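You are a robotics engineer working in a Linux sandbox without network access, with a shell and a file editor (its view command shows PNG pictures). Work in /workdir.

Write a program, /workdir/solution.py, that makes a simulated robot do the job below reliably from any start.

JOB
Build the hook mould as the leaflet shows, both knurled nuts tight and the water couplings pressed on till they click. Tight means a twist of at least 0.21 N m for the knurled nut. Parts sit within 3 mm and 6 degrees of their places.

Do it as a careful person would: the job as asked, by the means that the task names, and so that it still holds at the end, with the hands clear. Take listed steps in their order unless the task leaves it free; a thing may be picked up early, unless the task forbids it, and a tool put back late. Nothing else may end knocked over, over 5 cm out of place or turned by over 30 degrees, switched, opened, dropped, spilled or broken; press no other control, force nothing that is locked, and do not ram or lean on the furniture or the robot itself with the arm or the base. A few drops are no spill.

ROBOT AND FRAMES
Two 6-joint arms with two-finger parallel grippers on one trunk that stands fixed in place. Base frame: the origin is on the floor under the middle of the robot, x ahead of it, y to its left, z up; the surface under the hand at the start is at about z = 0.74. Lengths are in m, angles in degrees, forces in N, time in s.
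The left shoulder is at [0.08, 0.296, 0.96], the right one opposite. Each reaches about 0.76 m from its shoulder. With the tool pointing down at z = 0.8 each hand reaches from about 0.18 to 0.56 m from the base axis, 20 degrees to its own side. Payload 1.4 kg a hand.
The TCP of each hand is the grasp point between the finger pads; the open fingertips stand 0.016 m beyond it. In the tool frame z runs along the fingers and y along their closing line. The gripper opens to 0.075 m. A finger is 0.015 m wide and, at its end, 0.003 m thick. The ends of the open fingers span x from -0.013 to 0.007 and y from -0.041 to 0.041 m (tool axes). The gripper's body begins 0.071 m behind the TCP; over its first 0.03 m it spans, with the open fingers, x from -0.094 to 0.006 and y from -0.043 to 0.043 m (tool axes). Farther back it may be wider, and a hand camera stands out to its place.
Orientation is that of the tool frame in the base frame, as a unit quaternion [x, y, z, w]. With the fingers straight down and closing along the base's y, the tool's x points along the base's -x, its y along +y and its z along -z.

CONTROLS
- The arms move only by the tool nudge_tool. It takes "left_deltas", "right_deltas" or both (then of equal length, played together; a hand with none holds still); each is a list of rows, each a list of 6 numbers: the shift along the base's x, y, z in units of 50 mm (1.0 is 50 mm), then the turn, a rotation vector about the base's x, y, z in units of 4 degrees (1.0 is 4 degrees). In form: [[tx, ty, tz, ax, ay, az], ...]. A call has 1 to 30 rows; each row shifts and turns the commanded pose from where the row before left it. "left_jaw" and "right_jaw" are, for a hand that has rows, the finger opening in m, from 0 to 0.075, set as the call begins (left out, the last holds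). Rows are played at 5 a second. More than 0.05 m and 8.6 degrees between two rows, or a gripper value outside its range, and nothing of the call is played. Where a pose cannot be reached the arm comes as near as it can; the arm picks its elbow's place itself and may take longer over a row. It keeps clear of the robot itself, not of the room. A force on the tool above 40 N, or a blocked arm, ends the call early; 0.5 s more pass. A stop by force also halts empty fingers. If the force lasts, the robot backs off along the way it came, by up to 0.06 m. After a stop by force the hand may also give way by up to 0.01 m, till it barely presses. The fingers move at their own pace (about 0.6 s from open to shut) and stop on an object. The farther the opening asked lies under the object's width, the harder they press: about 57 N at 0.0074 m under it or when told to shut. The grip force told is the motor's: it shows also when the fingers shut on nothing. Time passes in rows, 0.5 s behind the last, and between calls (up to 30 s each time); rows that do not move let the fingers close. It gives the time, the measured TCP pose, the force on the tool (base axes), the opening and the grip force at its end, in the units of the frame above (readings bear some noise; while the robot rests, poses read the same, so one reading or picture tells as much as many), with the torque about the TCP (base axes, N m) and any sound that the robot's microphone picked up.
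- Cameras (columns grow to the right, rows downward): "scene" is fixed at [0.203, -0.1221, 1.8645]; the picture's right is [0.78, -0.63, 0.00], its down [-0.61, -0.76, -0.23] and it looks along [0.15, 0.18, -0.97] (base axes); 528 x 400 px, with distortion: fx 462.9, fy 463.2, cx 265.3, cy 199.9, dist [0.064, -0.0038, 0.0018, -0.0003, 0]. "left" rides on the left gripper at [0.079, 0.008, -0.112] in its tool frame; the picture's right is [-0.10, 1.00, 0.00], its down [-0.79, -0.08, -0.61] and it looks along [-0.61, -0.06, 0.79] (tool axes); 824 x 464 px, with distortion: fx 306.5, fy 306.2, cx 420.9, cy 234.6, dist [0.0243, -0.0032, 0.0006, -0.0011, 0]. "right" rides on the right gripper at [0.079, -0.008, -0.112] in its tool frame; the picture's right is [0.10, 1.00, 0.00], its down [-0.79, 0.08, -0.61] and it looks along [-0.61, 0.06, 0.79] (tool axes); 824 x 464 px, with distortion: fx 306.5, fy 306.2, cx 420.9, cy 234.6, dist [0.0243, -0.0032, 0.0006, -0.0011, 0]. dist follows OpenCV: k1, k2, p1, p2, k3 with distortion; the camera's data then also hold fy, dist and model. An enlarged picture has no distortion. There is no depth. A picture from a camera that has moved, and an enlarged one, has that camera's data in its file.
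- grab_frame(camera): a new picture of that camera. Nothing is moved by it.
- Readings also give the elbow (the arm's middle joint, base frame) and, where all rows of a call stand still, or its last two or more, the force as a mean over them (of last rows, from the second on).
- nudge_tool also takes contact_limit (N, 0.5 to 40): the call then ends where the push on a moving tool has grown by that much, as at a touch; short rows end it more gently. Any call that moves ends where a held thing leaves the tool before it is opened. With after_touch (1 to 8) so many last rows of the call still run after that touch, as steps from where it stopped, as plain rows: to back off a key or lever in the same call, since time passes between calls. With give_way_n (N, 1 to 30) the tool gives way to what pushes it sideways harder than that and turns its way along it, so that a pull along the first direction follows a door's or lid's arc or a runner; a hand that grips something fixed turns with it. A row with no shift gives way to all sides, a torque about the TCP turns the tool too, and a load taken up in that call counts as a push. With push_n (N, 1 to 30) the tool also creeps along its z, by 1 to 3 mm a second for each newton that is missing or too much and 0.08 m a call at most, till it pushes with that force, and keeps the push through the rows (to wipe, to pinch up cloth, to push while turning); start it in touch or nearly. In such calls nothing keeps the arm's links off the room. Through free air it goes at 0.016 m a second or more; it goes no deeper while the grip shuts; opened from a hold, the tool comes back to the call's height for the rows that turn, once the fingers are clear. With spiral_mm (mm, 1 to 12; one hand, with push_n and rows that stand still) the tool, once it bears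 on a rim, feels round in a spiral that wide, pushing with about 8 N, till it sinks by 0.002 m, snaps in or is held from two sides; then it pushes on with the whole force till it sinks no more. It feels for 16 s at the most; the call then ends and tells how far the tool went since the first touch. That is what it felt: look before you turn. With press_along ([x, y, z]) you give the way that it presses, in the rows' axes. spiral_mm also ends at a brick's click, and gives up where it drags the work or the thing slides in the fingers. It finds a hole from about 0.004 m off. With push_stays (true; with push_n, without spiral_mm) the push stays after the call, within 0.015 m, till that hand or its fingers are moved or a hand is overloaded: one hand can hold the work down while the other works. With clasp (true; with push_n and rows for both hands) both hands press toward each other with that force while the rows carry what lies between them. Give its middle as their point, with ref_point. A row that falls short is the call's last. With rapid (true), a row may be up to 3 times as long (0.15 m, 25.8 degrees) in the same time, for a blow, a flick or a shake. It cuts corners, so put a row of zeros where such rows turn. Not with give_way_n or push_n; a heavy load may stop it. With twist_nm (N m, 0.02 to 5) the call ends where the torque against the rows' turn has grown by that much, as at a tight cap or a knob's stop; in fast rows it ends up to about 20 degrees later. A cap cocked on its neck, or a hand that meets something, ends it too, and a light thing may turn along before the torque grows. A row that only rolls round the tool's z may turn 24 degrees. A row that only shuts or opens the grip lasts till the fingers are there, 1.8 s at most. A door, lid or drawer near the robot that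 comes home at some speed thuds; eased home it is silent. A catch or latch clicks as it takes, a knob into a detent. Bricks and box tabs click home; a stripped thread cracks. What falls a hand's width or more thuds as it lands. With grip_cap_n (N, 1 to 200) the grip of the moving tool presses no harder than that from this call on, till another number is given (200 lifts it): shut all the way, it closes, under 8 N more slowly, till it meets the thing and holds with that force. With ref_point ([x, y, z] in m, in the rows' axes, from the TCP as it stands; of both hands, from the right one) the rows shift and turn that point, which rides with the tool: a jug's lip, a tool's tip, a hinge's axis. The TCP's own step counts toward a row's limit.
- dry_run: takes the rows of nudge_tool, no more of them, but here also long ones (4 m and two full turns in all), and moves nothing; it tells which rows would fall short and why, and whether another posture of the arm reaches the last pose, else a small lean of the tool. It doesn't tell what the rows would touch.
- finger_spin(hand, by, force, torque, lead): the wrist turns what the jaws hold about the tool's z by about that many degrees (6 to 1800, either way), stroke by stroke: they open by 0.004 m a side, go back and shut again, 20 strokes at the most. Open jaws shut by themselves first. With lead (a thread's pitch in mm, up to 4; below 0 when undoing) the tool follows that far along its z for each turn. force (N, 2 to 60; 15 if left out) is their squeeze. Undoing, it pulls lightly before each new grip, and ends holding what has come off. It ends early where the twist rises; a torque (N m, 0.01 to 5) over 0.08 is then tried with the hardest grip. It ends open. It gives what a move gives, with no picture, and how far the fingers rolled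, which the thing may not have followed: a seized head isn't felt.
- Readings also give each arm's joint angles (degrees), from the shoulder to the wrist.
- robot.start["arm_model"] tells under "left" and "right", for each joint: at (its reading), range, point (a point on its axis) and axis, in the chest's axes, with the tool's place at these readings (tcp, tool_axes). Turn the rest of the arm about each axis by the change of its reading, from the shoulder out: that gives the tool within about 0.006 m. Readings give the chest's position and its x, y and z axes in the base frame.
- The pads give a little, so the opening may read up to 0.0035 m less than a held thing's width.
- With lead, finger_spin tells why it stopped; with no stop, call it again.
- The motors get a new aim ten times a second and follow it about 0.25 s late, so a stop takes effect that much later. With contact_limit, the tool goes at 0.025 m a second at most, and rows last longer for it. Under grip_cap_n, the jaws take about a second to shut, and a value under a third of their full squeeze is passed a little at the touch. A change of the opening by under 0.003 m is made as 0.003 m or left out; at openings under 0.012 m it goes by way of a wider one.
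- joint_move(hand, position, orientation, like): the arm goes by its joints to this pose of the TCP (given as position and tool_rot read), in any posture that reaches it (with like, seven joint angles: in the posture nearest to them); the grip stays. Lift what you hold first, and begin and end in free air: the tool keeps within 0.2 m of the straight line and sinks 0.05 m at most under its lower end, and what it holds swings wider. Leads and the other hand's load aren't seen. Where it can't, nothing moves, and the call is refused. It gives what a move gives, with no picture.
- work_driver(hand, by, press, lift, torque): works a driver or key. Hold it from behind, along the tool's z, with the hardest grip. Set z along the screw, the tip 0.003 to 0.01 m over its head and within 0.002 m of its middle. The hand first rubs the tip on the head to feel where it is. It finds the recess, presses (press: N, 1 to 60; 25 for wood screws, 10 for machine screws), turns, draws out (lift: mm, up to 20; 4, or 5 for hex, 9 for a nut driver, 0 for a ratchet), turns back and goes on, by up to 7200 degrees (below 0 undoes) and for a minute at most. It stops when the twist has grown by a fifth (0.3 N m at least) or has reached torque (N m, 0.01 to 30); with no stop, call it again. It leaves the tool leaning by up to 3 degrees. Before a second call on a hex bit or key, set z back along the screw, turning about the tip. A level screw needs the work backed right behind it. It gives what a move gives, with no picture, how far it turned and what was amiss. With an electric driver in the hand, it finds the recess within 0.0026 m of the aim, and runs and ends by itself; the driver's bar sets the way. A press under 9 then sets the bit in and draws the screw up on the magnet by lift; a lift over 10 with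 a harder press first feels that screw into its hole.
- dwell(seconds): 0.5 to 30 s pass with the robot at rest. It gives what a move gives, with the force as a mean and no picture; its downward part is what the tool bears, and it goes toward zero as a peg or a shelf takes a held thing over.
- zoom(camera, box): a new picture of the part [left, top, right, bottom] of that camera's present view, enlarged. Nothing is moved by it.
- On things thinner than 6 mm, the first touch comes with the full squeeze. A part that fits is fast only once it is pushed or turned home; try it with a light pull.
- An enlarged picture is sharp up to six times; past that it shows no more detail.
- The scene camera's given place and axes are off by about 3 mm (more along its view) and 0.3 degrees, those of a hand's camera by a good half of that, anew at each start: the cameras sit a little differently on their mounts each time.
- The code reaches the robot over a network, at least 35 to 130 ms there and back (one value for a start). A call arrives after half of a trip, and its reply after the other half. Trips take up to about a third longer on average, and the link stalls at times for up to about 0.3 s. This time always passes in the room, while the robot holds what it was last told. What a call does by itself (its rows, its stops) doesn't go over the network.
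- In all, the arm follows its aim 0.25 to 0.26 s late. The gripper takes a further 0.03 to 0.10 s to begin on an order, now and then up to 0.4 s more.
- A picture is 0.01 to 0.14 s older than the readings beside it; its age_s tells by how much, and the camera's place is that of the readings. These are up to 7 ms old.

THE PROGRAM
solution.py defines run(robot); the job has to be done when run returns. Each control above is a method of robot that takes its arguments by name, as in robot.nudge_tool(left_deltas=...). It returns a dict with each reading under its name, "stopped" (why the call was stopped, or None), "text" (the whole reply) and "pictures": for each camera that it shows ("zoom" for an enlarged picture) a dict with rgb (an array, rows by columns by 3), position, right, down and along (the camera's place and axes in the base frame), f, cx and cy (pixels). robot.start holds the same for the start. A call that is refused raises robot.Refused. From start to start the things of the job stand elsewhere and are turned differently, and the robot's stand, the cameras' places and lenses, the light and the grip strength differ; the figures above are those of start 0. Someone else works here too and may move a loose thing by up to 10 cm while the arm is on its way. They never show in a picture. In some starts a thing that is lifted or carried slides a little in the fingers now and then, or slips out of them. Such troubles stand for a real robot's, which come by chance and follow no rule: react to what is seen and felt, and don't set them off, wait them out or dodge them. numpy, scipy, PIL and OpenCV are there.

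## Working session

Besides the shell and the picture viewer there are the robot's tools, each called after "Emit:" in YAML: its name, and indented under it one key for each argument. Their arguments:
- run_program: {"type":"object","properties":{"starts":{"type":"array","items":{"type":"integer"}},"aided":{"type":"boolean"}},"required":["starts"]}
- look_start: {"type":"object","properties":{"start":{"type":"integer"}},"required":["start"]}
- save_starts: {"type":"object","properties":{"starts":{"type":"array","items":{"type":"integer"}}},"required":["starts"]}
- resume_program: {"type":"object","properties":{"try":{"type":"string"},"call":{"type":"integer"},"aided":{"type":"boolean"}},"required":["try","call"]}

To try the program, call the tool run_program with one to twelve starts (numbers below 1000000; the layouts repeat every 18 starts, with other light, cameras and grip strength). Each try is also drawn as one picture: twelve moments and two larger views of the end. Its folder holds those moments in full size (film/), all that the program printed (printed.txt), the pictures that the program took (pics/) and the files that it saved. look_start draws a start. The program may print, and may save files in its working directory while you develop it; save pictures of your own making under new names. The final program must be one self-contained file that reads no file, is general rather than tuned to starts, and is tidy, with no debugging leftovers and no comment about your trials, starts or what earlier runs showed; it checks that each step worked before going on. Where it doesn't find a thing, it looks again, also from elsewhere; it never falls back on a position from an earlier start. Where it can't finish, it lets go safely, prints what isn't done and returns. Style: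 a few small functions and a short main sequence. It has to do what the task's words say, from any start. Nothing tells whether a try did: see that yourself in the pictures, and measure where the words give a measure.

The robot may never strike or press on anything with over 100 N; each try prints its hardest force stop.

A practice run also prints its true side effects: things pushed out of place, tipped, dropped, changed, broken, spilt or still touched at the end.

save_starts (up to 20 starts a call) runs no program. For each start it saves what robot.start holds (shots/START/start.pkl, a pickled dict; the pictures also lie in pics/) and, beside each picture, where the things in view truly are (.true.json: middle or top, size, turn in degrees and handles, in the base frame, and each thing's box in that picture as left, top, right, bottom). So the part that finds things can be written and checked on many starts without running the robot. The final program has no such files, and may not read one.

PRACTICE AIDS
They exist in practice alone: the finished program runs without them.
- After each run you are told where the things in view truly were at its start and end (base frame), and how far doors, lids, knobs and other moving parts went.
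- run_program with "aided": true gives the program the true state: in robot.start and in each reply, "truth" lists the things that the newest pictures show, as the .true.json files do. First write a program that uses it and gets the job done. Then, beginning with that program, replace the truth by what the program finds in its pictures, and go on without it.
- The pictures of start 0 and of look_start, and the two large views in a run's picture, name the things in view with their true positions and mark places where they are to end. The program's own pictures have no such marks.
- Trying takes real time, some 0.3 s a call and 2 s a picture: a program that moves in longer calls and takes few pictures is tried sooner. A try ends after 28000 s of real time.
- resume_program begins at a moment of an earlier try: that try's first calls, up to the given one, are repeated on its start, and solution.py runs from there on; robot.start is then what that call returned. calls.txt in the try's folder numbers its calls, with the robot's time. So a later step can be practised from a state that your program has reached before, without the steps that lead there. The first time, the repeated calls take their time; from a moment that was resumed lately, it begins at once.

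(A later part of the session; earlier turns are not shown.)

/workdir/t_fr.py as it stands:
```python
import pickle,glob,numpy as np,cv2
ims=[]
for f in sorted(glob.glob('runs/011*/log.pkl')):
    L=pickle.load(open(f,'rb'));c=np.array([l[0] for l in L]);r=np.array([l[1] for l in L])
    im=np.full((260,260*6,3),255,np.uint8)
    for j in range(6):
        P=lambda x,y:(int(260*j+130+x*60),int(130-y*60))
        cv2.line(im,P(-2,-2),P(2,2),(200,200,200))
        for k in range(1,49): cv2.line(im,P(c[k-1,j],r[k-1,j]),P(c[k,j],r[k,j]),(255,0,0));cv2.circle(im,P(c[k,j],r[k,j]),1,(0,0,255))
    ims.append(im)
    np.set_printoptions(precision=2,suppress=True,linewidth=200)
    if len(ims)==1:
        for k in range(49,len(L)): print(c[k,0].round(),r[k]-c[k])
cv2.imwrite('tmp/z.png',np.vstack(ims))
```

Emit:
run_program:
  starts: [12,30]

```text
start 12: the program ran to its end; ended at 79 s after 88 calls; force stops 0; side effects: none; picture: runs/011_start12/film.png
truly, at the start (base frame, m): mould base middle [0.402, 0.081, 0.789], turned -90.0 degrees; spacer block middle [0.307, 0.241, 0.755], turned -37.0 degrees; return spring middle [0.395, 0.462, 0.75], turned 0.0 degrees; spacer block middle [0.27, -0.151, 0.755], turned 113.0 degrees; return spring middle [0.307, 0.102, 0.75], turned 101.0 degrees; ejector plate middle [0.554, 0.085, 0.767], turned 95.0 degrees; pocket plate middle [0.501, 0.312, 0.748], turned -90.0 degrees; cavity insert middle [0.258, -0.058, 0.748], turned -155.0 degrees; cavity insert middle [0.408, 0.41, 0.748], turned -178.0 degrees; cavity insert middle [0.382, -0.153, 0.748], turned -180.0 degrees; cavity insert middle [0.34, -0.088, 0.748], turned -101.0 degrees; runner bar middle [0.268, 0.138, 0.748], turned 92.0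 degrees; cover plate middle [0.541, -0.16, 0.751], turned -85.0 degrees; sprue bush middle [0.334, -0.29, 0.755], turned 87.0 degrees; locating ring middle [0.454, -0.27, 0.745], turned 163.0 degrees; knurled nut middle [0.593, 0.326, 0.747], turned 77.0 degrees
truly, at the end (base frame, m): mould base middle [0.402, 0.081, 0.789], turned -90.0 degrees; spacer block middle [0.307, 0.241, 0.755], turned -37.0 degrees; return spring middle [0.395, 0.462, 0.75], turned 0.0 degrees; spacer block middle [0.27, -0.151, 0.755], turned 113.0 degrees; return spring middle [0.307, 0.102, 0.75], turned 101.0 degrees; ejector plate middle [0.554, 0.085, 0.767], turned 95.0 degrees; pocket plate middle [0.501, 0.312, 0.748], turned -90.0 degrees; cavity insert middle [0.258, -0.058, 0.748], turned -155.0 degrees; cavity insert middle [0.408, 0.41, 0.748], turned -178.0 degrees; cavity insert middle [0.382, -0.153, 0.748], turned -180.0 degrees; cavity insert middle [0.34, -0.088, 0.748], turned -101.0 degrees; runner bar middle [0.268, 0.138, 0.748], turned 92.0 degrees; cover plate middle [0.541, -0.16, 0.751], turned -85.0 degrees; sprue bush middle [0.334, -0.29, 0.755], turned 87.0 degrees; locating ring middle [0.454, -0.27, 0.745], turned 163.0 degrees; knurled nut middle [0.593, 0.326, 0.747], turned 77.0 degrees
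0.765 [0.4701, -0.3788, 0.7697] [1.1, 0.4, 0.2] None
0.761 [0.4695, -0.3793, 0.7649] [-0.3, 0.3, 0.1] None
0.757 [0.4705, -0.3793, 0.7608] [0.8, 0.1, 0.6] None
0.753 [0.4701, -0.3792, 0.7567] [-0.2, 0.7, 0.9] None
0.749 [0.4706, -0.3785, 0.7557] [0.0, 1.1, 3.1] None
0.745 [0.4704, -0.3781, 0.7552] [-3.9, 0.7, 4.6] None
0.741 [0.4704, -0.3792, 0.7548] [-0.7, 0.3, 6.7] None
0.737 [0.4705, -0.379, 0.7546] [-0.9, 1.9, 7.5] None
0.733 [0.4704, -0.3795, 0.7541] [-1.2, 0.8, 9.1] None
0.729 [0.4704, -0.3797, 0.7538] [-2.3, 1.3, 10.9] None
0.725 [0.4705, -0.3798, 0.7536] [-5.1, 2.4, 12.5] None
[0.4718, -0.3786, 0.7978]
time_s: 74.7
left_position: [0.3235, 0.2644, 0.9934]
left_tool_rot: [0.0, 1.0, -0.002, -0.001]
left_ft_force: [-0.4, -1.0, -0.7]
left_moment: [-0.03, -0.01, 0.0]
left_finger_gap: 0.0749
left_gripper_force: 0.2
left_joint angles: [6.5, 8.3, 0.0, 92.6, 79.1, 89.8, 6.5]
left_elbow: [0.118, 0.2931, 1.2211]
right_position: [0.4721, -0.3788, 0.7578]
right_tool_rot: [-0.341, 0.94, -0.002, 0.0]
right_ft_f
[0.469, -0.3793, 0.7751]
time_s: 78.1
left_position: [0.3235, 0.2644, 0.9934]
left_tool_rot: [0.0, 1.0, -0.002, -0.001]
left_ft_force: [-0.7, -0.5, 0.1]
left_mean force: [0.08, 0.07, -0.11]
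left_moment: [0.04, -0.01, 0.01]
left_finger_gap: 0.0749
left_gripper_force: 0.0
left_joint angles: [6.5, 8.3, 0.0, 92.6, 79.1, 89.8, 6.5]
left_elbow: [0.118, 0.2931, 1.2211]
right_position: [0.4732, -0.3796, 0.7553]
right_tool_rot: [-0.341, 0.94, -0.003, 0.003]
right_ft_force: [1.6, 0.3, 6.1]
right_mean force: [-0.56, 0.23, 2.8]
right_moment: [0.03, 0.03, 0.02]
right_finger_gap: 0.0
right_gripper_force: 37.0
right_joint angles: [-6.5, 52.4, 0.0, 81.2, 45.9, 90.2, -46.4]
right_elbow: [0.288, -0.3259, 1.121]
right joints allow a t
[0.4663, -0.3792, 0.7593]
{'stopped': None, 'text': "right hand would fall short: row 1 (row 1: the arm would meet the robot's body; short by 0.021 m and 0.0 degrees; no clear posture reaches the last pose from here; it does with the tool turned by [-19.0, 23.0, 0.0] degrees about the base axes)", 'right hand would fall short': "row 1 (row 1: the arm would meet the robot's body; short by 0.021 m and 0.0 degrees; no clear posture reaches the last pose from here; it does with the tool turned by [-19.0, 23.0, 0.0] degrees about the base axes)", 'pictures': {}} 0.1002953052520752

start 30: the program ran to its end; ended at 81 s after 88 calls; force stops 0; side effects: none; picture: runs/011_start30/film.png
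truly, at the start (base frame, m): mould base middle [0.402, 0.081, 0.789], turned -90.0 degrees; spacer block middle [0.307, 0.241, 0.755], turned -37.0 degrees; return spring middle [0.395, 0.462, 0.75], turned 0.0 degrees; spacer block middle [0.27, -0.151, 0.755], turned 113.0 degrees; return spring middle [0.307, 0.102, 0.75], turned 101.0 degrees; ejector plate middle [0.554, 0.085, 0.767], turned 95.0 degrees; pocket plate middle [0.501, 0.312, 0.748], turned -90.0 degrees; cavity insert middle [0.258, -0.058, 0.748], turned -155.0 degrees; cavity insert middle [0.408, 0.41, 0.748], turned -178.0 degrees; cavity insert middle [0.382, -0.153, 0.748], turned -180.0 degrees; cavity insert middle [0.34, -0.088, 0.748], turned -101.0 degrees; runner bar middle [0.268, 0.138, 0.748], turned 92.0 degrees; cover plate middle [0.541, -0.16, 0.751], turned -85.0 degrees; sprue bush middle [0.334, -0.29, 0.755], turned 87.0 degrees; locating ring middle [0.454, -0.27, 0.745], turned 163.0 degrees; knurled nut middle [0.593, 0.326, 0.747], turned 77.0 degrees
truly, at the end (base frame, m): mould base middle [0.402, 0.081, 0.789], turned -90.0 degrees; spacer block middle [0.307, 0.241, 0.755], turned -37.0 degrees; return spring middle [0.395, 0.462, 0.75], turned 0.0 degrees; spacer block middle [0.27, -0.151, 0.755], turned 113.0 degrees; return spring middle [0.307, 0.102, 0.75], turned 101.0 degrees; ejector plate middle [0.554, 0.085, 0.767], turned 95.0 degrees; pocket plate middle [0.501, 0.312, 0.748], turned -90.0 degrees; cavity insert middle [0.258, -0.058, 0.748], turned -155.0 degrees; cavity insert middle [0.408, 0.41, 0.748], turned -178.0 degrees; cavity insert middle [0.382, -0.153, 0.748], turned -180.0 degrees; cavity insert middle [0.34, -0.088, 0.748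], turned -101.0 degrees; runner bar middle [0.268, 0.138, 0.748], turned 92.0 degrees; cover plate middle [0.541, -0.16, 0.751], turned -85.0 degrees; sprue bush middle [0.334, -0.29, 0.755], turned 87.0 degrees; locating ring middle [0.454, -0.27, 0.745], turned 163.0 degrees; knurled nut middle [0.593, 0.326, 0.747], turned 77.0 degrees
0.765 [0.4722, -0.3783, 0.7675] [-0.1, 1.1, 0.9] None
0.761 [0.4719, -0.3794, 0.7638] [-2.5, 0.3, 0.7] None
0.757 [0.4714, -0.3792, 0.7593] [1.3, -0.2, 0.6] None
0.753 [0.472, -0.3792, 0.7561] [0.5, 0.6, 1.0] None
0.749 [0.4721, -0.3796, 0.7557] [0.1, 0.5, 3.4] None
0.745 [0.472, -0.3799, 0.7553] [-0.9, 1.6, 4.7] None
0.741 [0.472, -0.3797, 0.7549] [-1.2, 0.8, 6.1] None
0.737 [0.4722, -0.3796, 0.7546] [-2.3, 0.8, 6.2] None
0.733 [0.4722, -0.3798, 0.7543] [-2.9, 0.9, 9.2] None
0.729 [0.4719, -0.3799, 0.7541] [-2.7, 0.5, 10.5] None
0.725 [0.472, -0.3801, 0.7539] [-1.1, 1.3, 12.0] None
[0.4709, -0.3786, 0.7978]
time_s: 76.4
left_position: [0.2899, 0.2687, 0.9933]
left_tool_rot: [-0.001, 1.0, 0.002, -0.001]
left_ft_force: [0.7, 0.5, -0.2]
left_moment: [0.02, -0.02, -0.01]
left_finger_gap: 0.0751
left_gripper_force: 0.1
left_joint angles: [6.7, 0.9, 0.0, 100.7, 78.5, 90.2, 6.7]
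left_elbow: [0.084, 0.297, 1.224]
right_position: [0.4711, -0.3788, 0.7563]
right_tool_rot: [-0.341, 0.94, -0.002, 0.001]
right_ft
[0.4686, -0.3789, 0.7764]
time_s: 79.9
left_position: [0.2899, 0.2686, 0.9933]
left_tool_rot: [-0.001, 1.0, 0.002, -0.001]
left_ft_force: [-0.5, 0.1, -0.1]
left_mean force: [0.01, -0.04, -0.05]
left_moment: [-0.01, -0.01, 0.0]
left_finger_gap: 0.0751
left_gripper_force: 0.0
left_joint angles: [6.7, 0.9, 0.0, 100.7, 78.5, 90.2, 6.7]
left_elbow: [0.084, 0.297, 1.224]
right_position: [0.4716, -0.3802, 0.7551]
right_tool_rot: [-0.34, 0.94, -0.003, 0.002]
right_ft_force: [-1.6, 0.3, 5.7]
right_mean force: [-0.88, 0.4, 2.71]
right_moment: [0.04, -0.02, -0.01]
right_finger_gap: 0.0
right_gripper_force: 37.0
right_joint angles: [-6.6, 52.2, 0.0, 81.6, 45.8, 90.2, -46.4]
right_elbow: [0.287, -0.326, 1.1219]
right joints allow
[0.4655, -0.3788, 0.7592]
{'stopped': None, 'text': "right hand would fall short: row 1 (row 1: the arm would meet the robot's body; short by 0.022 m and 0.0 degrees; no clear posture reaches the last pose from here; it does with the tool turned by [-19.0, 23.0, 0.0] degrees about the base axes)", 'right hand would fall short': "row 1 (row 1: the arm would meet the robot's body; short by 0.022 m and 0.0 degrees; no clear posture reaches the last pose from here; it does with the tool turned by [-19.0, 23.0, 0.0] degrees about the base axes)", 'pictures': {}} 0.1008918285369873
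```

```bash
cd /workdir; python3 t_fr.py; cat runs/011_start12/printed.txt | grep -v left_
```

```text
2.0 [ 0.   -0.26  0.5  -0.47 -0.08  0.01]
0.0 [ 0.3   0.75 -0.18  0.04  0.34  0.17]
-2.0 [ 0.29  0.42 -0.17  0.34  0.57  0.43]
0.0 [-0.11 -0.48  0.52 -0.3   0.03 -0.09]
2.0 [-0.07 -0.41  0.68 -0.71 -0.15 -0.28]
0.0 [ 0.06  0.54 -0.07  0.13  0.35 -0.17]
-2.0 [ 0.09  0.19  0.18 -0.07  0.43 -0.02]
0.0 [ 0.01 -0.55  0.5  -0.25  0.14 -0.12]
4.0 [-0.24 -0.41  0.43 -0.23 -0.24 -0.4 ]
0.0 [ 0.15  0.57 -0.4   0.4   0.45  0.16]
0.0 [ 0.16  0.63 -0.47  0.52  0.49  0.18]
0.0 [ 0.16  0.61 -0.44  0.5   0.49  0.18]
-4.0 [ 0.09  0.26 -0.22  0.32  0.62  0.28]
0.0 [-0.17 -0.52  0.78 -0.72 -0.05 -0.16]
0.0 [-0.2  -0.39  0.49 -0.28 -0.19 -0.33]
0.0 [-0.2  -0.39  0.49 -0.28 -0.19 -0.33]
2.0 [-0.12 -0.55  0.88 -0.77 -0.15 -0.34]
0.0 [ 0.22  0.58 -0.08  0.22  0.38  0.09]
-2.0 [ 0.18  0.45 -0.1   0.04  0.48  0.21]
0.0 [-0.23 -0.55  0.62 -0.5  -0.16 -0.21]
0.765 [0.4701, -0.3788, 0.7697] [1.1, 0.4, 0.2] None
0.761 [0.4695, -0.3793, 0.7649] [-0.3, 0.3, 0.1] None
0.757 [0.4705, -0.3793, 0.7608] [0.8, 0.1, 0.6] None
0.753 [0.4701, -0.3792, 0.7567] [-0.2, 0.7, 0.9] None
0.749 [0.4706, -0.3785, 0.7557] [0.0, 1.1, 3.1] None
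0.745 [0.4704, -0.3781, 0.7552] [-3.9, 0.7, 4.6] None
0.741 [0.4704, -0.3792, 0.7548] [-0.7, 0.3, 6.7] None
0.737 [0.4705, -0.379, 0.7546] [-0.9, 1.9, 7.5] None
0.733 [0.4704, -0.3795, 0.7541] [-1.2, 0.8, 9.1] None
0.729 [0.4704, -0.3797, 0.7538] [-2.3, 1.3, 10.9] None
0.725 [0.4705, -0.3798, 0.7536] [-5.1, 2.4, 12.5] None
[0.4718, -0.3786, 0.7978]
time_s: 74.7
right_position: [0.4721, -0.3788, 0.7578]
right_tool_rot: [-0.341, 0.94, -0.002, 0.0]
right_ft_f
[0.469, -0.3793, 0.7751]
time_s: 78.1
right_position: [0.4732, -0.3796, 0.7553]
right_tool_rot: [-0.341, 0.94, -0.003, 0.003]
right_ft_force: [1.6, 0.3, 6.1]
right_mean force: [-0.56, 0.23, 2.8]
right_moment: [0.03, 0.03, 0.02]
right_finger_gap: 0.0
right_gripper_force: 37.0
right_joint angles: [-6.5, 52.4, 0.0, 81.2, 45.9, 90.2, -46.4]
right_elbow: [0.288, -0.3259, 1.121]
right joints allow a t
[0.4663, -0.3792, 0.7593]
{'stopped': None, 'text': "right hand would fall short: row 1 (row 1: the arm would meet the robot's body; short by 0.021 m and 0.0 degrees; no clear posture reaches the last pose from here; it does with the tool turned by [-19.0, 23.0, 0.0] degrees about the base axes)", 'right hand would fall short': "row 1 (row 1: the arm would meet the robot's body; short by 0.021 m and 0.0 degrees; no clear posture reaches the last pose from here; it does with the tool turned by [-19.0, 23.0, 0.0] degrees about the base axes)", 'pictures': {}} 0.1002953052520752
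```

View /workdir/tmp/z.png

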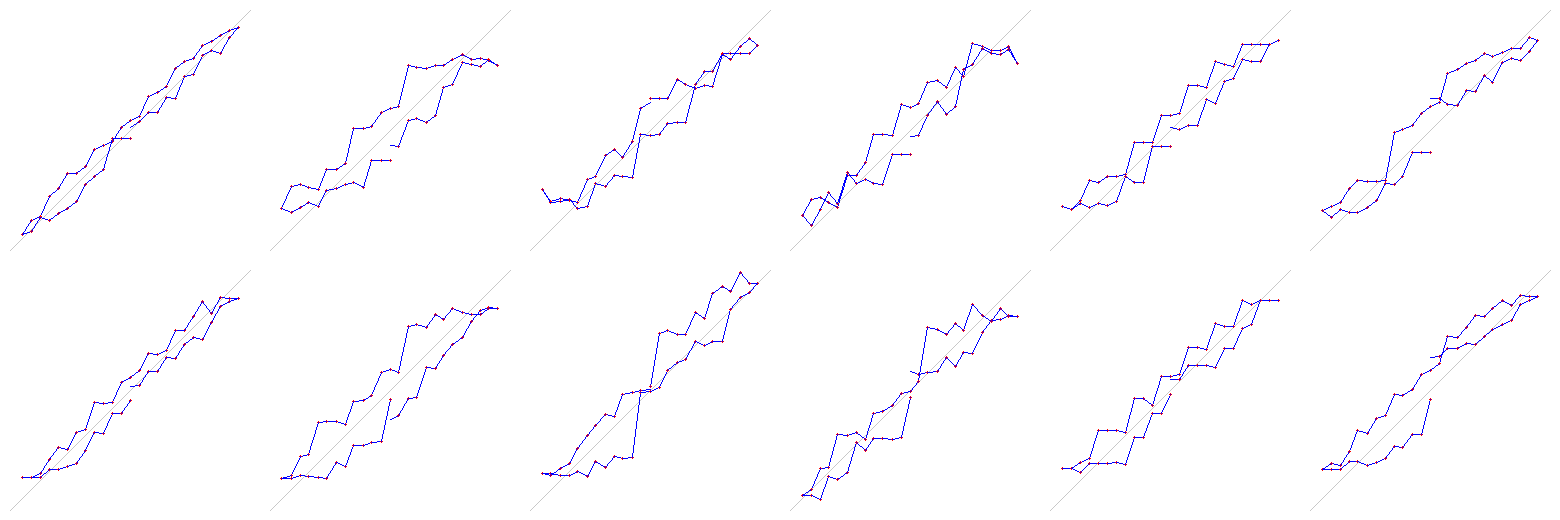

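```bash
cd /workdir && ls && wc -l src/*.py *.py
```

```text
__pycache__
dev.py
kin.py
kin0.py
meas.py
mont.py
pics
reach.py
runs
shapes_dev.py
shots
solution.py
src
start0
t_cal.py
t_cal2.py
t_cal3.py
t_dims.py
t_fr.py
t_mount.py
t_mount2.py
tmp
vdev.py
  143 src/a_geometry.py
  190 src/d_fit.py
   41 dev.py
   46 kin.py
   24 kin0.py
   27 meas.py
   14 mont.py
   22 reach.py
   43 shapes_dev.py
   27 solution.py
   37 t_cal.py
   42 t_cal2.py
   28 t_cal3.py
   13 t_dims.py
   14 t_fr.py
   20 t_mount.py
   16 t_mount2.py
   54 vdev.py
  801 total
```

```bash
cd /workdir && cat src/a_geometry.py src/d_fit.py
```

```text
import cv2
import numpy as np
from scipy.optimize import least_squares
from scipy.spatial import ConvexHull
from scipy.spatial.transform import Rotation

cv2.setNumThreads(1)

# ---------------------------------------------------------------- geometry

TABLE = 740.0


def turn(axis, degrees):
    """Rotation matrix about a coordinate axis (0, 1, 2)."""
    c, s = np.cos(np.radians(degrees)), np.sin(np.radians(degrees))
    i, j = (axis + 1) % 3, (axis + 2) % 3
    R = np.eye(3)
    R[i, i], R[i, j], R[j, i], R[j, j] = c, -s, s, c
    return R


def pose(p=(0, 0, 0), R=np.eye(3)):
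    T = np.eye(4)
    T[:3, :3], T[:3, 3] = R, p
    return T


def flat(x, y, z, yaw=0.0):
    return pose((x, y, z), turn(2, yaw))


def inv(T):
    return pose(-T[:3, :3].T @ T[:3, 3], T[:3, :3].T)


def apply(T, points):
    return np.asarray(points, float) @ T[:3, :3].T + T[:3, 3]


def from_twist(v):
    """Pose from a shift and a rotation vector in degrees."""
    return pose(v[:3], cv2.Rodrigues(np.radians(np.asarray(v[3:], float)))[0])


def to_twist(T):
    return np.r_[T[:3, 3], Rotation.from_matrix(T[:3, :3]).as_rotvec(degrees=True)]


def raised(T, height):
    return pose((0, 0, height)) @ T


def heading(T):
    return np.degrees(np.arctan2(T[1, 0], T[0, 0]))


def lean(T):
    return np.degrees(np.arccos(np.clip(T[2, 2], -1, 1)))


def norm(v):
    return np.linalg.norm(v, axis=-1)


class Shape:
    """Convex solids (for hiding and collisions) and the edges that a camera can see."""

    FACES = 18

    def __init__(self):
        self.corners, self.planes, self.rods = [], np.zeros((0, self.FACES, 4)), []
        self.points, self.steps = np.zeros((0, 3)), np.zeros((0, 3))

    def solid(self, corners):
        planes = np.unique(ConvexHull(corners).equations.round(5), axis=0)
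        self.planes = np.r_[self.planes, [np.resize(planes, (self.FACES, 4))]]
        self.corners.append(np.array(corners, float))
        self.centres = np.array([(c.min(0) + c.max(0)) / 2 for c in self.corners])
        self.radii = np.array([norm(c - m).max() for c, m in zip(self.corners, self.centres)])
        self.low, self.high = np.vstack(self.corners).min(0), np.vstack(self.corners).max(0)
        return self

    def line(self, *path):
        for a, b in zip(np.array(path[:-1], float), np.array(path[1:], float)):
            n = int(np.ceil(norm(b - a) / (2.5 if norm(b - a) < 60 else 5)))
            self.points = np.r_[self.points, a + (np.arange(n)[:, None] + 0.5) / n * (b - a)]
            self.steps = np.r_[self.steps, np.tile((b - a) / n, (n, 1))]
        return self

    def outline(self, corners, z):
        return self.line(*[(x, y, z) for x, y in corners + corners[:1]])

    def circle(self, x, y, r, z):
        a = np.linspace(0, 2 * np.pi, int(8 + 2 * r), endpoint=False)
        self.points = np.r_[self.points, np.c_[x + r * np.cos(a), y + r * np.sin(a), 0 * a + z]]
        self.steps = np.r_[self.steps, np.c_[-np.sin(a), np.cos(a), 0 * a] * r * a[1]]
        return self

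    def block(self, x0, x1, y0, y1, z0, z1):
        return self.solid([(x, y, z) for x in (x0, x1) for y in (y0, y1) for z in (z0, z1)])

    def frame(self, length, width, z0, z1):
        corners = rectangle(0, length, width)
        for x, y in corners:
            self.line((x, y, z0), (x, y, z1))
        return self.outline(corners, z0).outline(corners, z1)

    def box(self, length, width, height):
        return self.block(-length / 2, length / 2, -width / 2, width / 2, 0, height).frame(length, width, 0, height)

    def rod(self, x, y, r, z0, z1, rims=()):
        a = np.arange(16) * np.pi / 8
        self.solid([(x + r * c, y + r * s, z) for c, s in zip(np.cos(a), np.sin(a)) for z in (z0, z1)])
        self.rods += [(x, y, r, z) for z in np.arange(z0 + 1.25, z1, 2.5)]
        for z in rims:
            self.circle(x, y, r, z)
        return self

    def edges(self, eye):
        """Edge points and their steps along the edge, with the outlines of rods as seen from eye."""
        if not self.rods:
            return self.points, self.steps
        x, y, r, z = np.array(self.rods * 2).T
        side = np.repeat([1, -1], len(self.rods))
        away = np.maximum(np.hypot(eye[0] - x, eye[1] - y), r)
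        a = np.arctan2(eye[1] - y, eye[0] - x) + side * np.arccos(r / away)
        outline = np.c_[x + r * np.cos(a), y + r * np.sin(a), z]
        return np.r_[self.points, outline], np.r_[self.steps, np.tile((0, 0, 2.5), (len(z), 1))]


def rectangle(x, length, width):
    return [(x + i * length / 2, j * width / 2) for i, j in ((-1, -1), (1, -1), (1, 1), (-1, 1))]


class Body:
    """Something with a pose that pictures can improve."""

    def __init__(self, kind, T, shape=None):
        self.kind, self.pose = kind, T
        self.shape = shape or SHAPES.get(kind)


# ---------------------------------------------------------------- fitting shapes to pictures

class View:
    """A picture, taken by the camera `eye` (a Body, so that its pose can be fitted)."""

    def __init__(self, picture, eye):
        self.eye, self.rgb = eye, picture["rgb"]
        self.f = np.array([picture["f"], picture.get("fy", picture["f"])])
        self.centre = np.array([picture["cx"], picture["cy"]])
        self.dist = picture.get("dist", np.zeros(5))
        self.size = np.array(self.rgb.shape[1::-1])
        smooth = cv2.GaussianBlur(self.rgb.astype(np.float32), (0, 0), 0.7)
        self.gx, self.gy = (cv2.Sobel(smooth, -1, i, 1 - i, scale=1 / 8) for i in (1, 0))

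    def project(self, points):
        p = apply(inv(self.eye.pose), points)
        x, y = (np.where(p[..., 2] > 20, p[..., i] / np.maximum(p[..., 2], 20), 2.0).clip(-2, 2) for i in (0, 1))
        k1, k2, p1, p2, _ = self.dist
        r2 = x * x + y * y
        s = 1 + k1 * r2 + k2 * r2 * r2
        bent = x * s + 2 * p1 * x * y + p2 * (r2 + 2 * x * x), y * s + p1 * (r2 + 2 * y * y) + 2 * p2 * x * y
        return np.stack(bent, -1) * self.f + self.centre

    def inside(self, uv, border=3):
        return np.all((uv > border) & (uv < self.size - 1 - border), axis=-1)


def sample(image, uv):
    return cv2.remap(image, uv.astype(np.float32), None, cv2.INTER_LINEAR)


class Solids:
    """All convex solids of some bodies, in the base frame."""

    def __init__(self, bodies):
        self.centres = np.vstack([apply(b.pose, b.shape.centres) for b in bodies])
        self.radii = np.concatenate([b.shape.radii for b in bodies])
        self.planes = np.vstack([b.shape.planes @ inv(b.pose) for b in bodies])

    def hide(self, eye, points):
        """Which points cannot be seen from eye?"""
        rays, centres = points - eye, self.centres - eye
        along = (rays / norm(rays)[:, None]) @ centres.T
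        near = (np.sum(centres ** 2, 1) - along ** 2 < self.radii ** 2) & (along - self.radii < norm(rays)[:, None])
        i, j = np.nonzero(near)
        height = (self.planes @ np.r_[eye, 1] + 0.25)[j]
        rate = np.einsum("nkd,nd->nk", self.planes[j, :, :3], rays[i]) + 1e-9
        enter = np.where(rate < 0, -height / rate, 0).max(1, initial=0)
        leave = np.where(rate > 0, -height / rate, 1).min(1, initial=1)
        return np.bincount(i[enter < leave], minlength=len(points)) > 0

    def distance(self, points, limit=30.0):
        """A lower bound of each point's distance from the solids (below zero: inside), up to limit."""
        i, j = np.nonzero(norm(points[:, None] - self.centres) < self.radii + limit)
        out = np.full(len(points), limit)
        np.minimum.at(out, i, (np.einsum("nkd,nd->nk", self.planes[j, :, :3], points[i]) + self.planes[j, :, 3]).max(1))
        return out


class Edges:
    """The edges of some bodies that a view should show, and what the picture has across them."""

    def __init__(self, view, bodies, solids):
        self.view, self.bodies = view, bodies
        eye = view.eye.pose[:3, 3]
        local = [b.shape.edges(apply(inv(b.pose), eye)) for b in bodies]
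        points = np.vstack([apply(b.pose, p) for b, (p, _) in zip(bodies, local)])
        steps = np.vstack([s @ b.pose[:3, :3].T for b, (_, s) in zip(bodies, local)])
        uv = view.project(points)
        keep = np.flatnonzero(view.inside(uv))
        keep = keep[~solids.hide(eye, points[keep])]
        self.owner = np.repeat(np.arange(len(bodies)), [len(p) for p, _ in local])[keep]
        self.local, self.uv = np.vstack([p for p, _ in local])[keep], uv[keep]
        along = (view.project(points[keep] + 0.1 * steps[keep]) - self.uv) * 10
        self.weight = np.minimum(norm(along) / 5, 1)
        self.normal = along[:, ::-1] * (1, -1) / (norm(along)[:, None] + 1e-9)

    def search(self, reach):
        """Keep the strongest steps of colour within reach (pixels) of each edge point."""
        offsets = np.arange(-reach - 1, reach + 2.0)
        uv = self.uv[:, None] + self.normal[:, None] * offsets[:, None]
        gx, gy = sample(self.view.gx, uv), sample(self.view.gy, uv)
        nx, ny = self.normal[:, 0, None, None], self.normal[:, 1, None, None]
        across, along = norm(gx * nx + gy * ny), norm(gx * ny - gy * nx)
        a, b, c = across[:, :-2], across[:, 1:-1], across[:, 2:]
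        peak = (b > a) & (b >= c) & (b > 1.6 * along[:, 1:-1]) & self.view.inside(uv[:, 1:-1], 1)
        strength = peak * b * b / (b * b + 30) * np.minimum(0.4 + b / 50, 1.3)
        place = offsets[1:-1] + 0.5 * (a - c) / np.minimum(a - 2 * b + c, -1e-6) * peak
        best = np.argsort(-strength, axis=1)[:, :4]
        self.strength, self.place = (np.take_along_axis(v, best, 1) for v in (strength, place))
        return self

    def match(self, spread):
        """The points in the base frame, how far each is from its picture edge, and how sure that is."""
        poses = np.array([b.pose for b in self.bodies])[self.owner]
        points = np.einsum("nij,nj->ni", poses[:, :3, :3], self.local) + poses[:, :3, 3]
        gaps = self.place - np.sum((self.view.project(points) - self.uv) * self.normal, 1)[:, None]
        w = self.strength * np.exp(-0.5 * (gaps / spread) ** 2)
        return points, np.sum(w * gaps, 1) / (w.sum(1) + 1e-9), w.sum(1) / (w.sum(1) + 0.15)

    def slope(self, points):
        """Pixels across the edge for each mm that a point moves."""
        R = self.view.eye.pose[:3, :3]
        p = apply(inv(self.view.eye.pose), points)
        depth = np.maximum(p[:, 2:], 20)
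        g = np.c_[self.normal, -np.sum(self.normal * p[:, :2], 1, keepdims=True) / depth]
        return g * self.view.f[0] / depth @ R.T


def twist_slope(T, points, slope):
    """Turn slopes per mm of point motion into slopes per twist of the frame T."""
    return np.c_[slope @ T[:3, :3], np.radians(np.cross(points - T[:3, 3], slope) @ T[:3, :3])]


class Hint:
    """Expect a body at a pose (relative to an anchor, if given), within sigma along and about `axes`."""

    def __init__(self, body, sigma, T=None, anchor=None, axes=np.eye(4)):
        self.body, self.anchor, self.sigma, self.axes = body, anchor, np.array(sigma, float), axes
        self.pose = T if T is not None else (inv(anchor.pose) if anchor else np.eye(4)) @ body.pose

    def rows(self):
        expected = (self.anchor.pose @ self.pose if self.anchor else self.pose) @ self.axes
        here = self.body.pose @ self.axes
        slopes = {self.body: carry_twist(self.axes) / self.sigma[:, None]}
        if self.anchor:
            slopes[self.anchor] = -carry_twist(self.pose @ self.axes) / self.sigma[:, None]
        return -to_twist(inv(expected) @ here) / self.sigma, slopes


def carry_twist(T):
    """The matrix that gives, for a twist of a frame, the twist of the frame T that is fixed in it."""
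    R = T[:3, :3].T
    return np.block([[R, R @ np.radians(np.cross(np.eye(3), T[:3, 3])).T], [np.zeros((3, 3)), R]])


def fit(views, bodies, hints, others=(), reaches=(8, 4, 2)):
    """Move the hinted bodies and cameras until the bodies' edges lie on the pictures' edges.

    `others` only hide things. Returns, for each body, the share of its visible edge points that
    have a picture edge on them and the number of those points, and for each hinted one its covariance.
    """
    free = {b: slice(6 * i, 6 * i + 6) for i, b in enumerate(dict.fromkeys(h.body for h in hints))}
    information = np.eye(6 * len(free))
    for reach in reaches:
        solids = Solids([*bodies, *others])
        found = [e.search(reach) for e in (Edges(v, bodies, solids) for v in views) if len(e.uv)]
        for spread in np.geomspace(0.6 * reach, max(0.25 * reach, 0.7), 4) if free else ():
            rows = [edge_rows(e, spread, free) for e in found] + [hint_rows(h, free) for h in hints]
            J, r = np.vstack([j for j, _ in rows]), np.concatenate([r for _, r in rows])
            information = J.T @ J
            step = np.linalg.solve(information, J.T @ r)
            for body, columns in free.items():
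                body.pose = body.pose @ from_twist(step[columns])
    hit, seen = np.zeros((2, len(bodies)))
    for e in found:
        hit += np.bincount(e.owner, e.weight * e.match(0.8)[2], len(bodies))
        seen += np.bincount(e.owner, e.weight, len(bodies))
    covariance = np.linalg.inv(information)
    return Fit(dict(zip(bodies, hit / (seen + 1e-6))), dict(zip(bodies, seen)),
               {b: covariance[c, c] for b, c in free.items()})


class Fit:
    def __init__(self, share, seen, covariance):
        self.share, self.seen, self.covariance = share, seen, covariance


def edge_rows(edges, spread, free):
    points, gaps, sure = edges.match(spread)
    slope, J = edges.slope(points), np.zeros((len(gaps), 6 * len(free)))
    if edges.view.eye in free:
        J[:, free[edges.view.eye]] = -twist_slope(edges.view.eye.pose, points, slope)
    for i, body in enumerate(edges.bodies):
        if body in free:
            own = edges.owner == i
            J[own, free[body]] += twist_slope(body.pose, points[own], slope[own])
    w = np.sqrt(edges.weight * sure) / (1.3 * spread)
    return J * w[:, None], gaps * w


def hint_rows(hint, free):
    r, slopes = hint.rows()
    J = np.zeros((6, 6 * len(free)))
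    for body, slope in slopes.items():
        if body in free:
            J[:, free[body]] = slope
    return J, r
```

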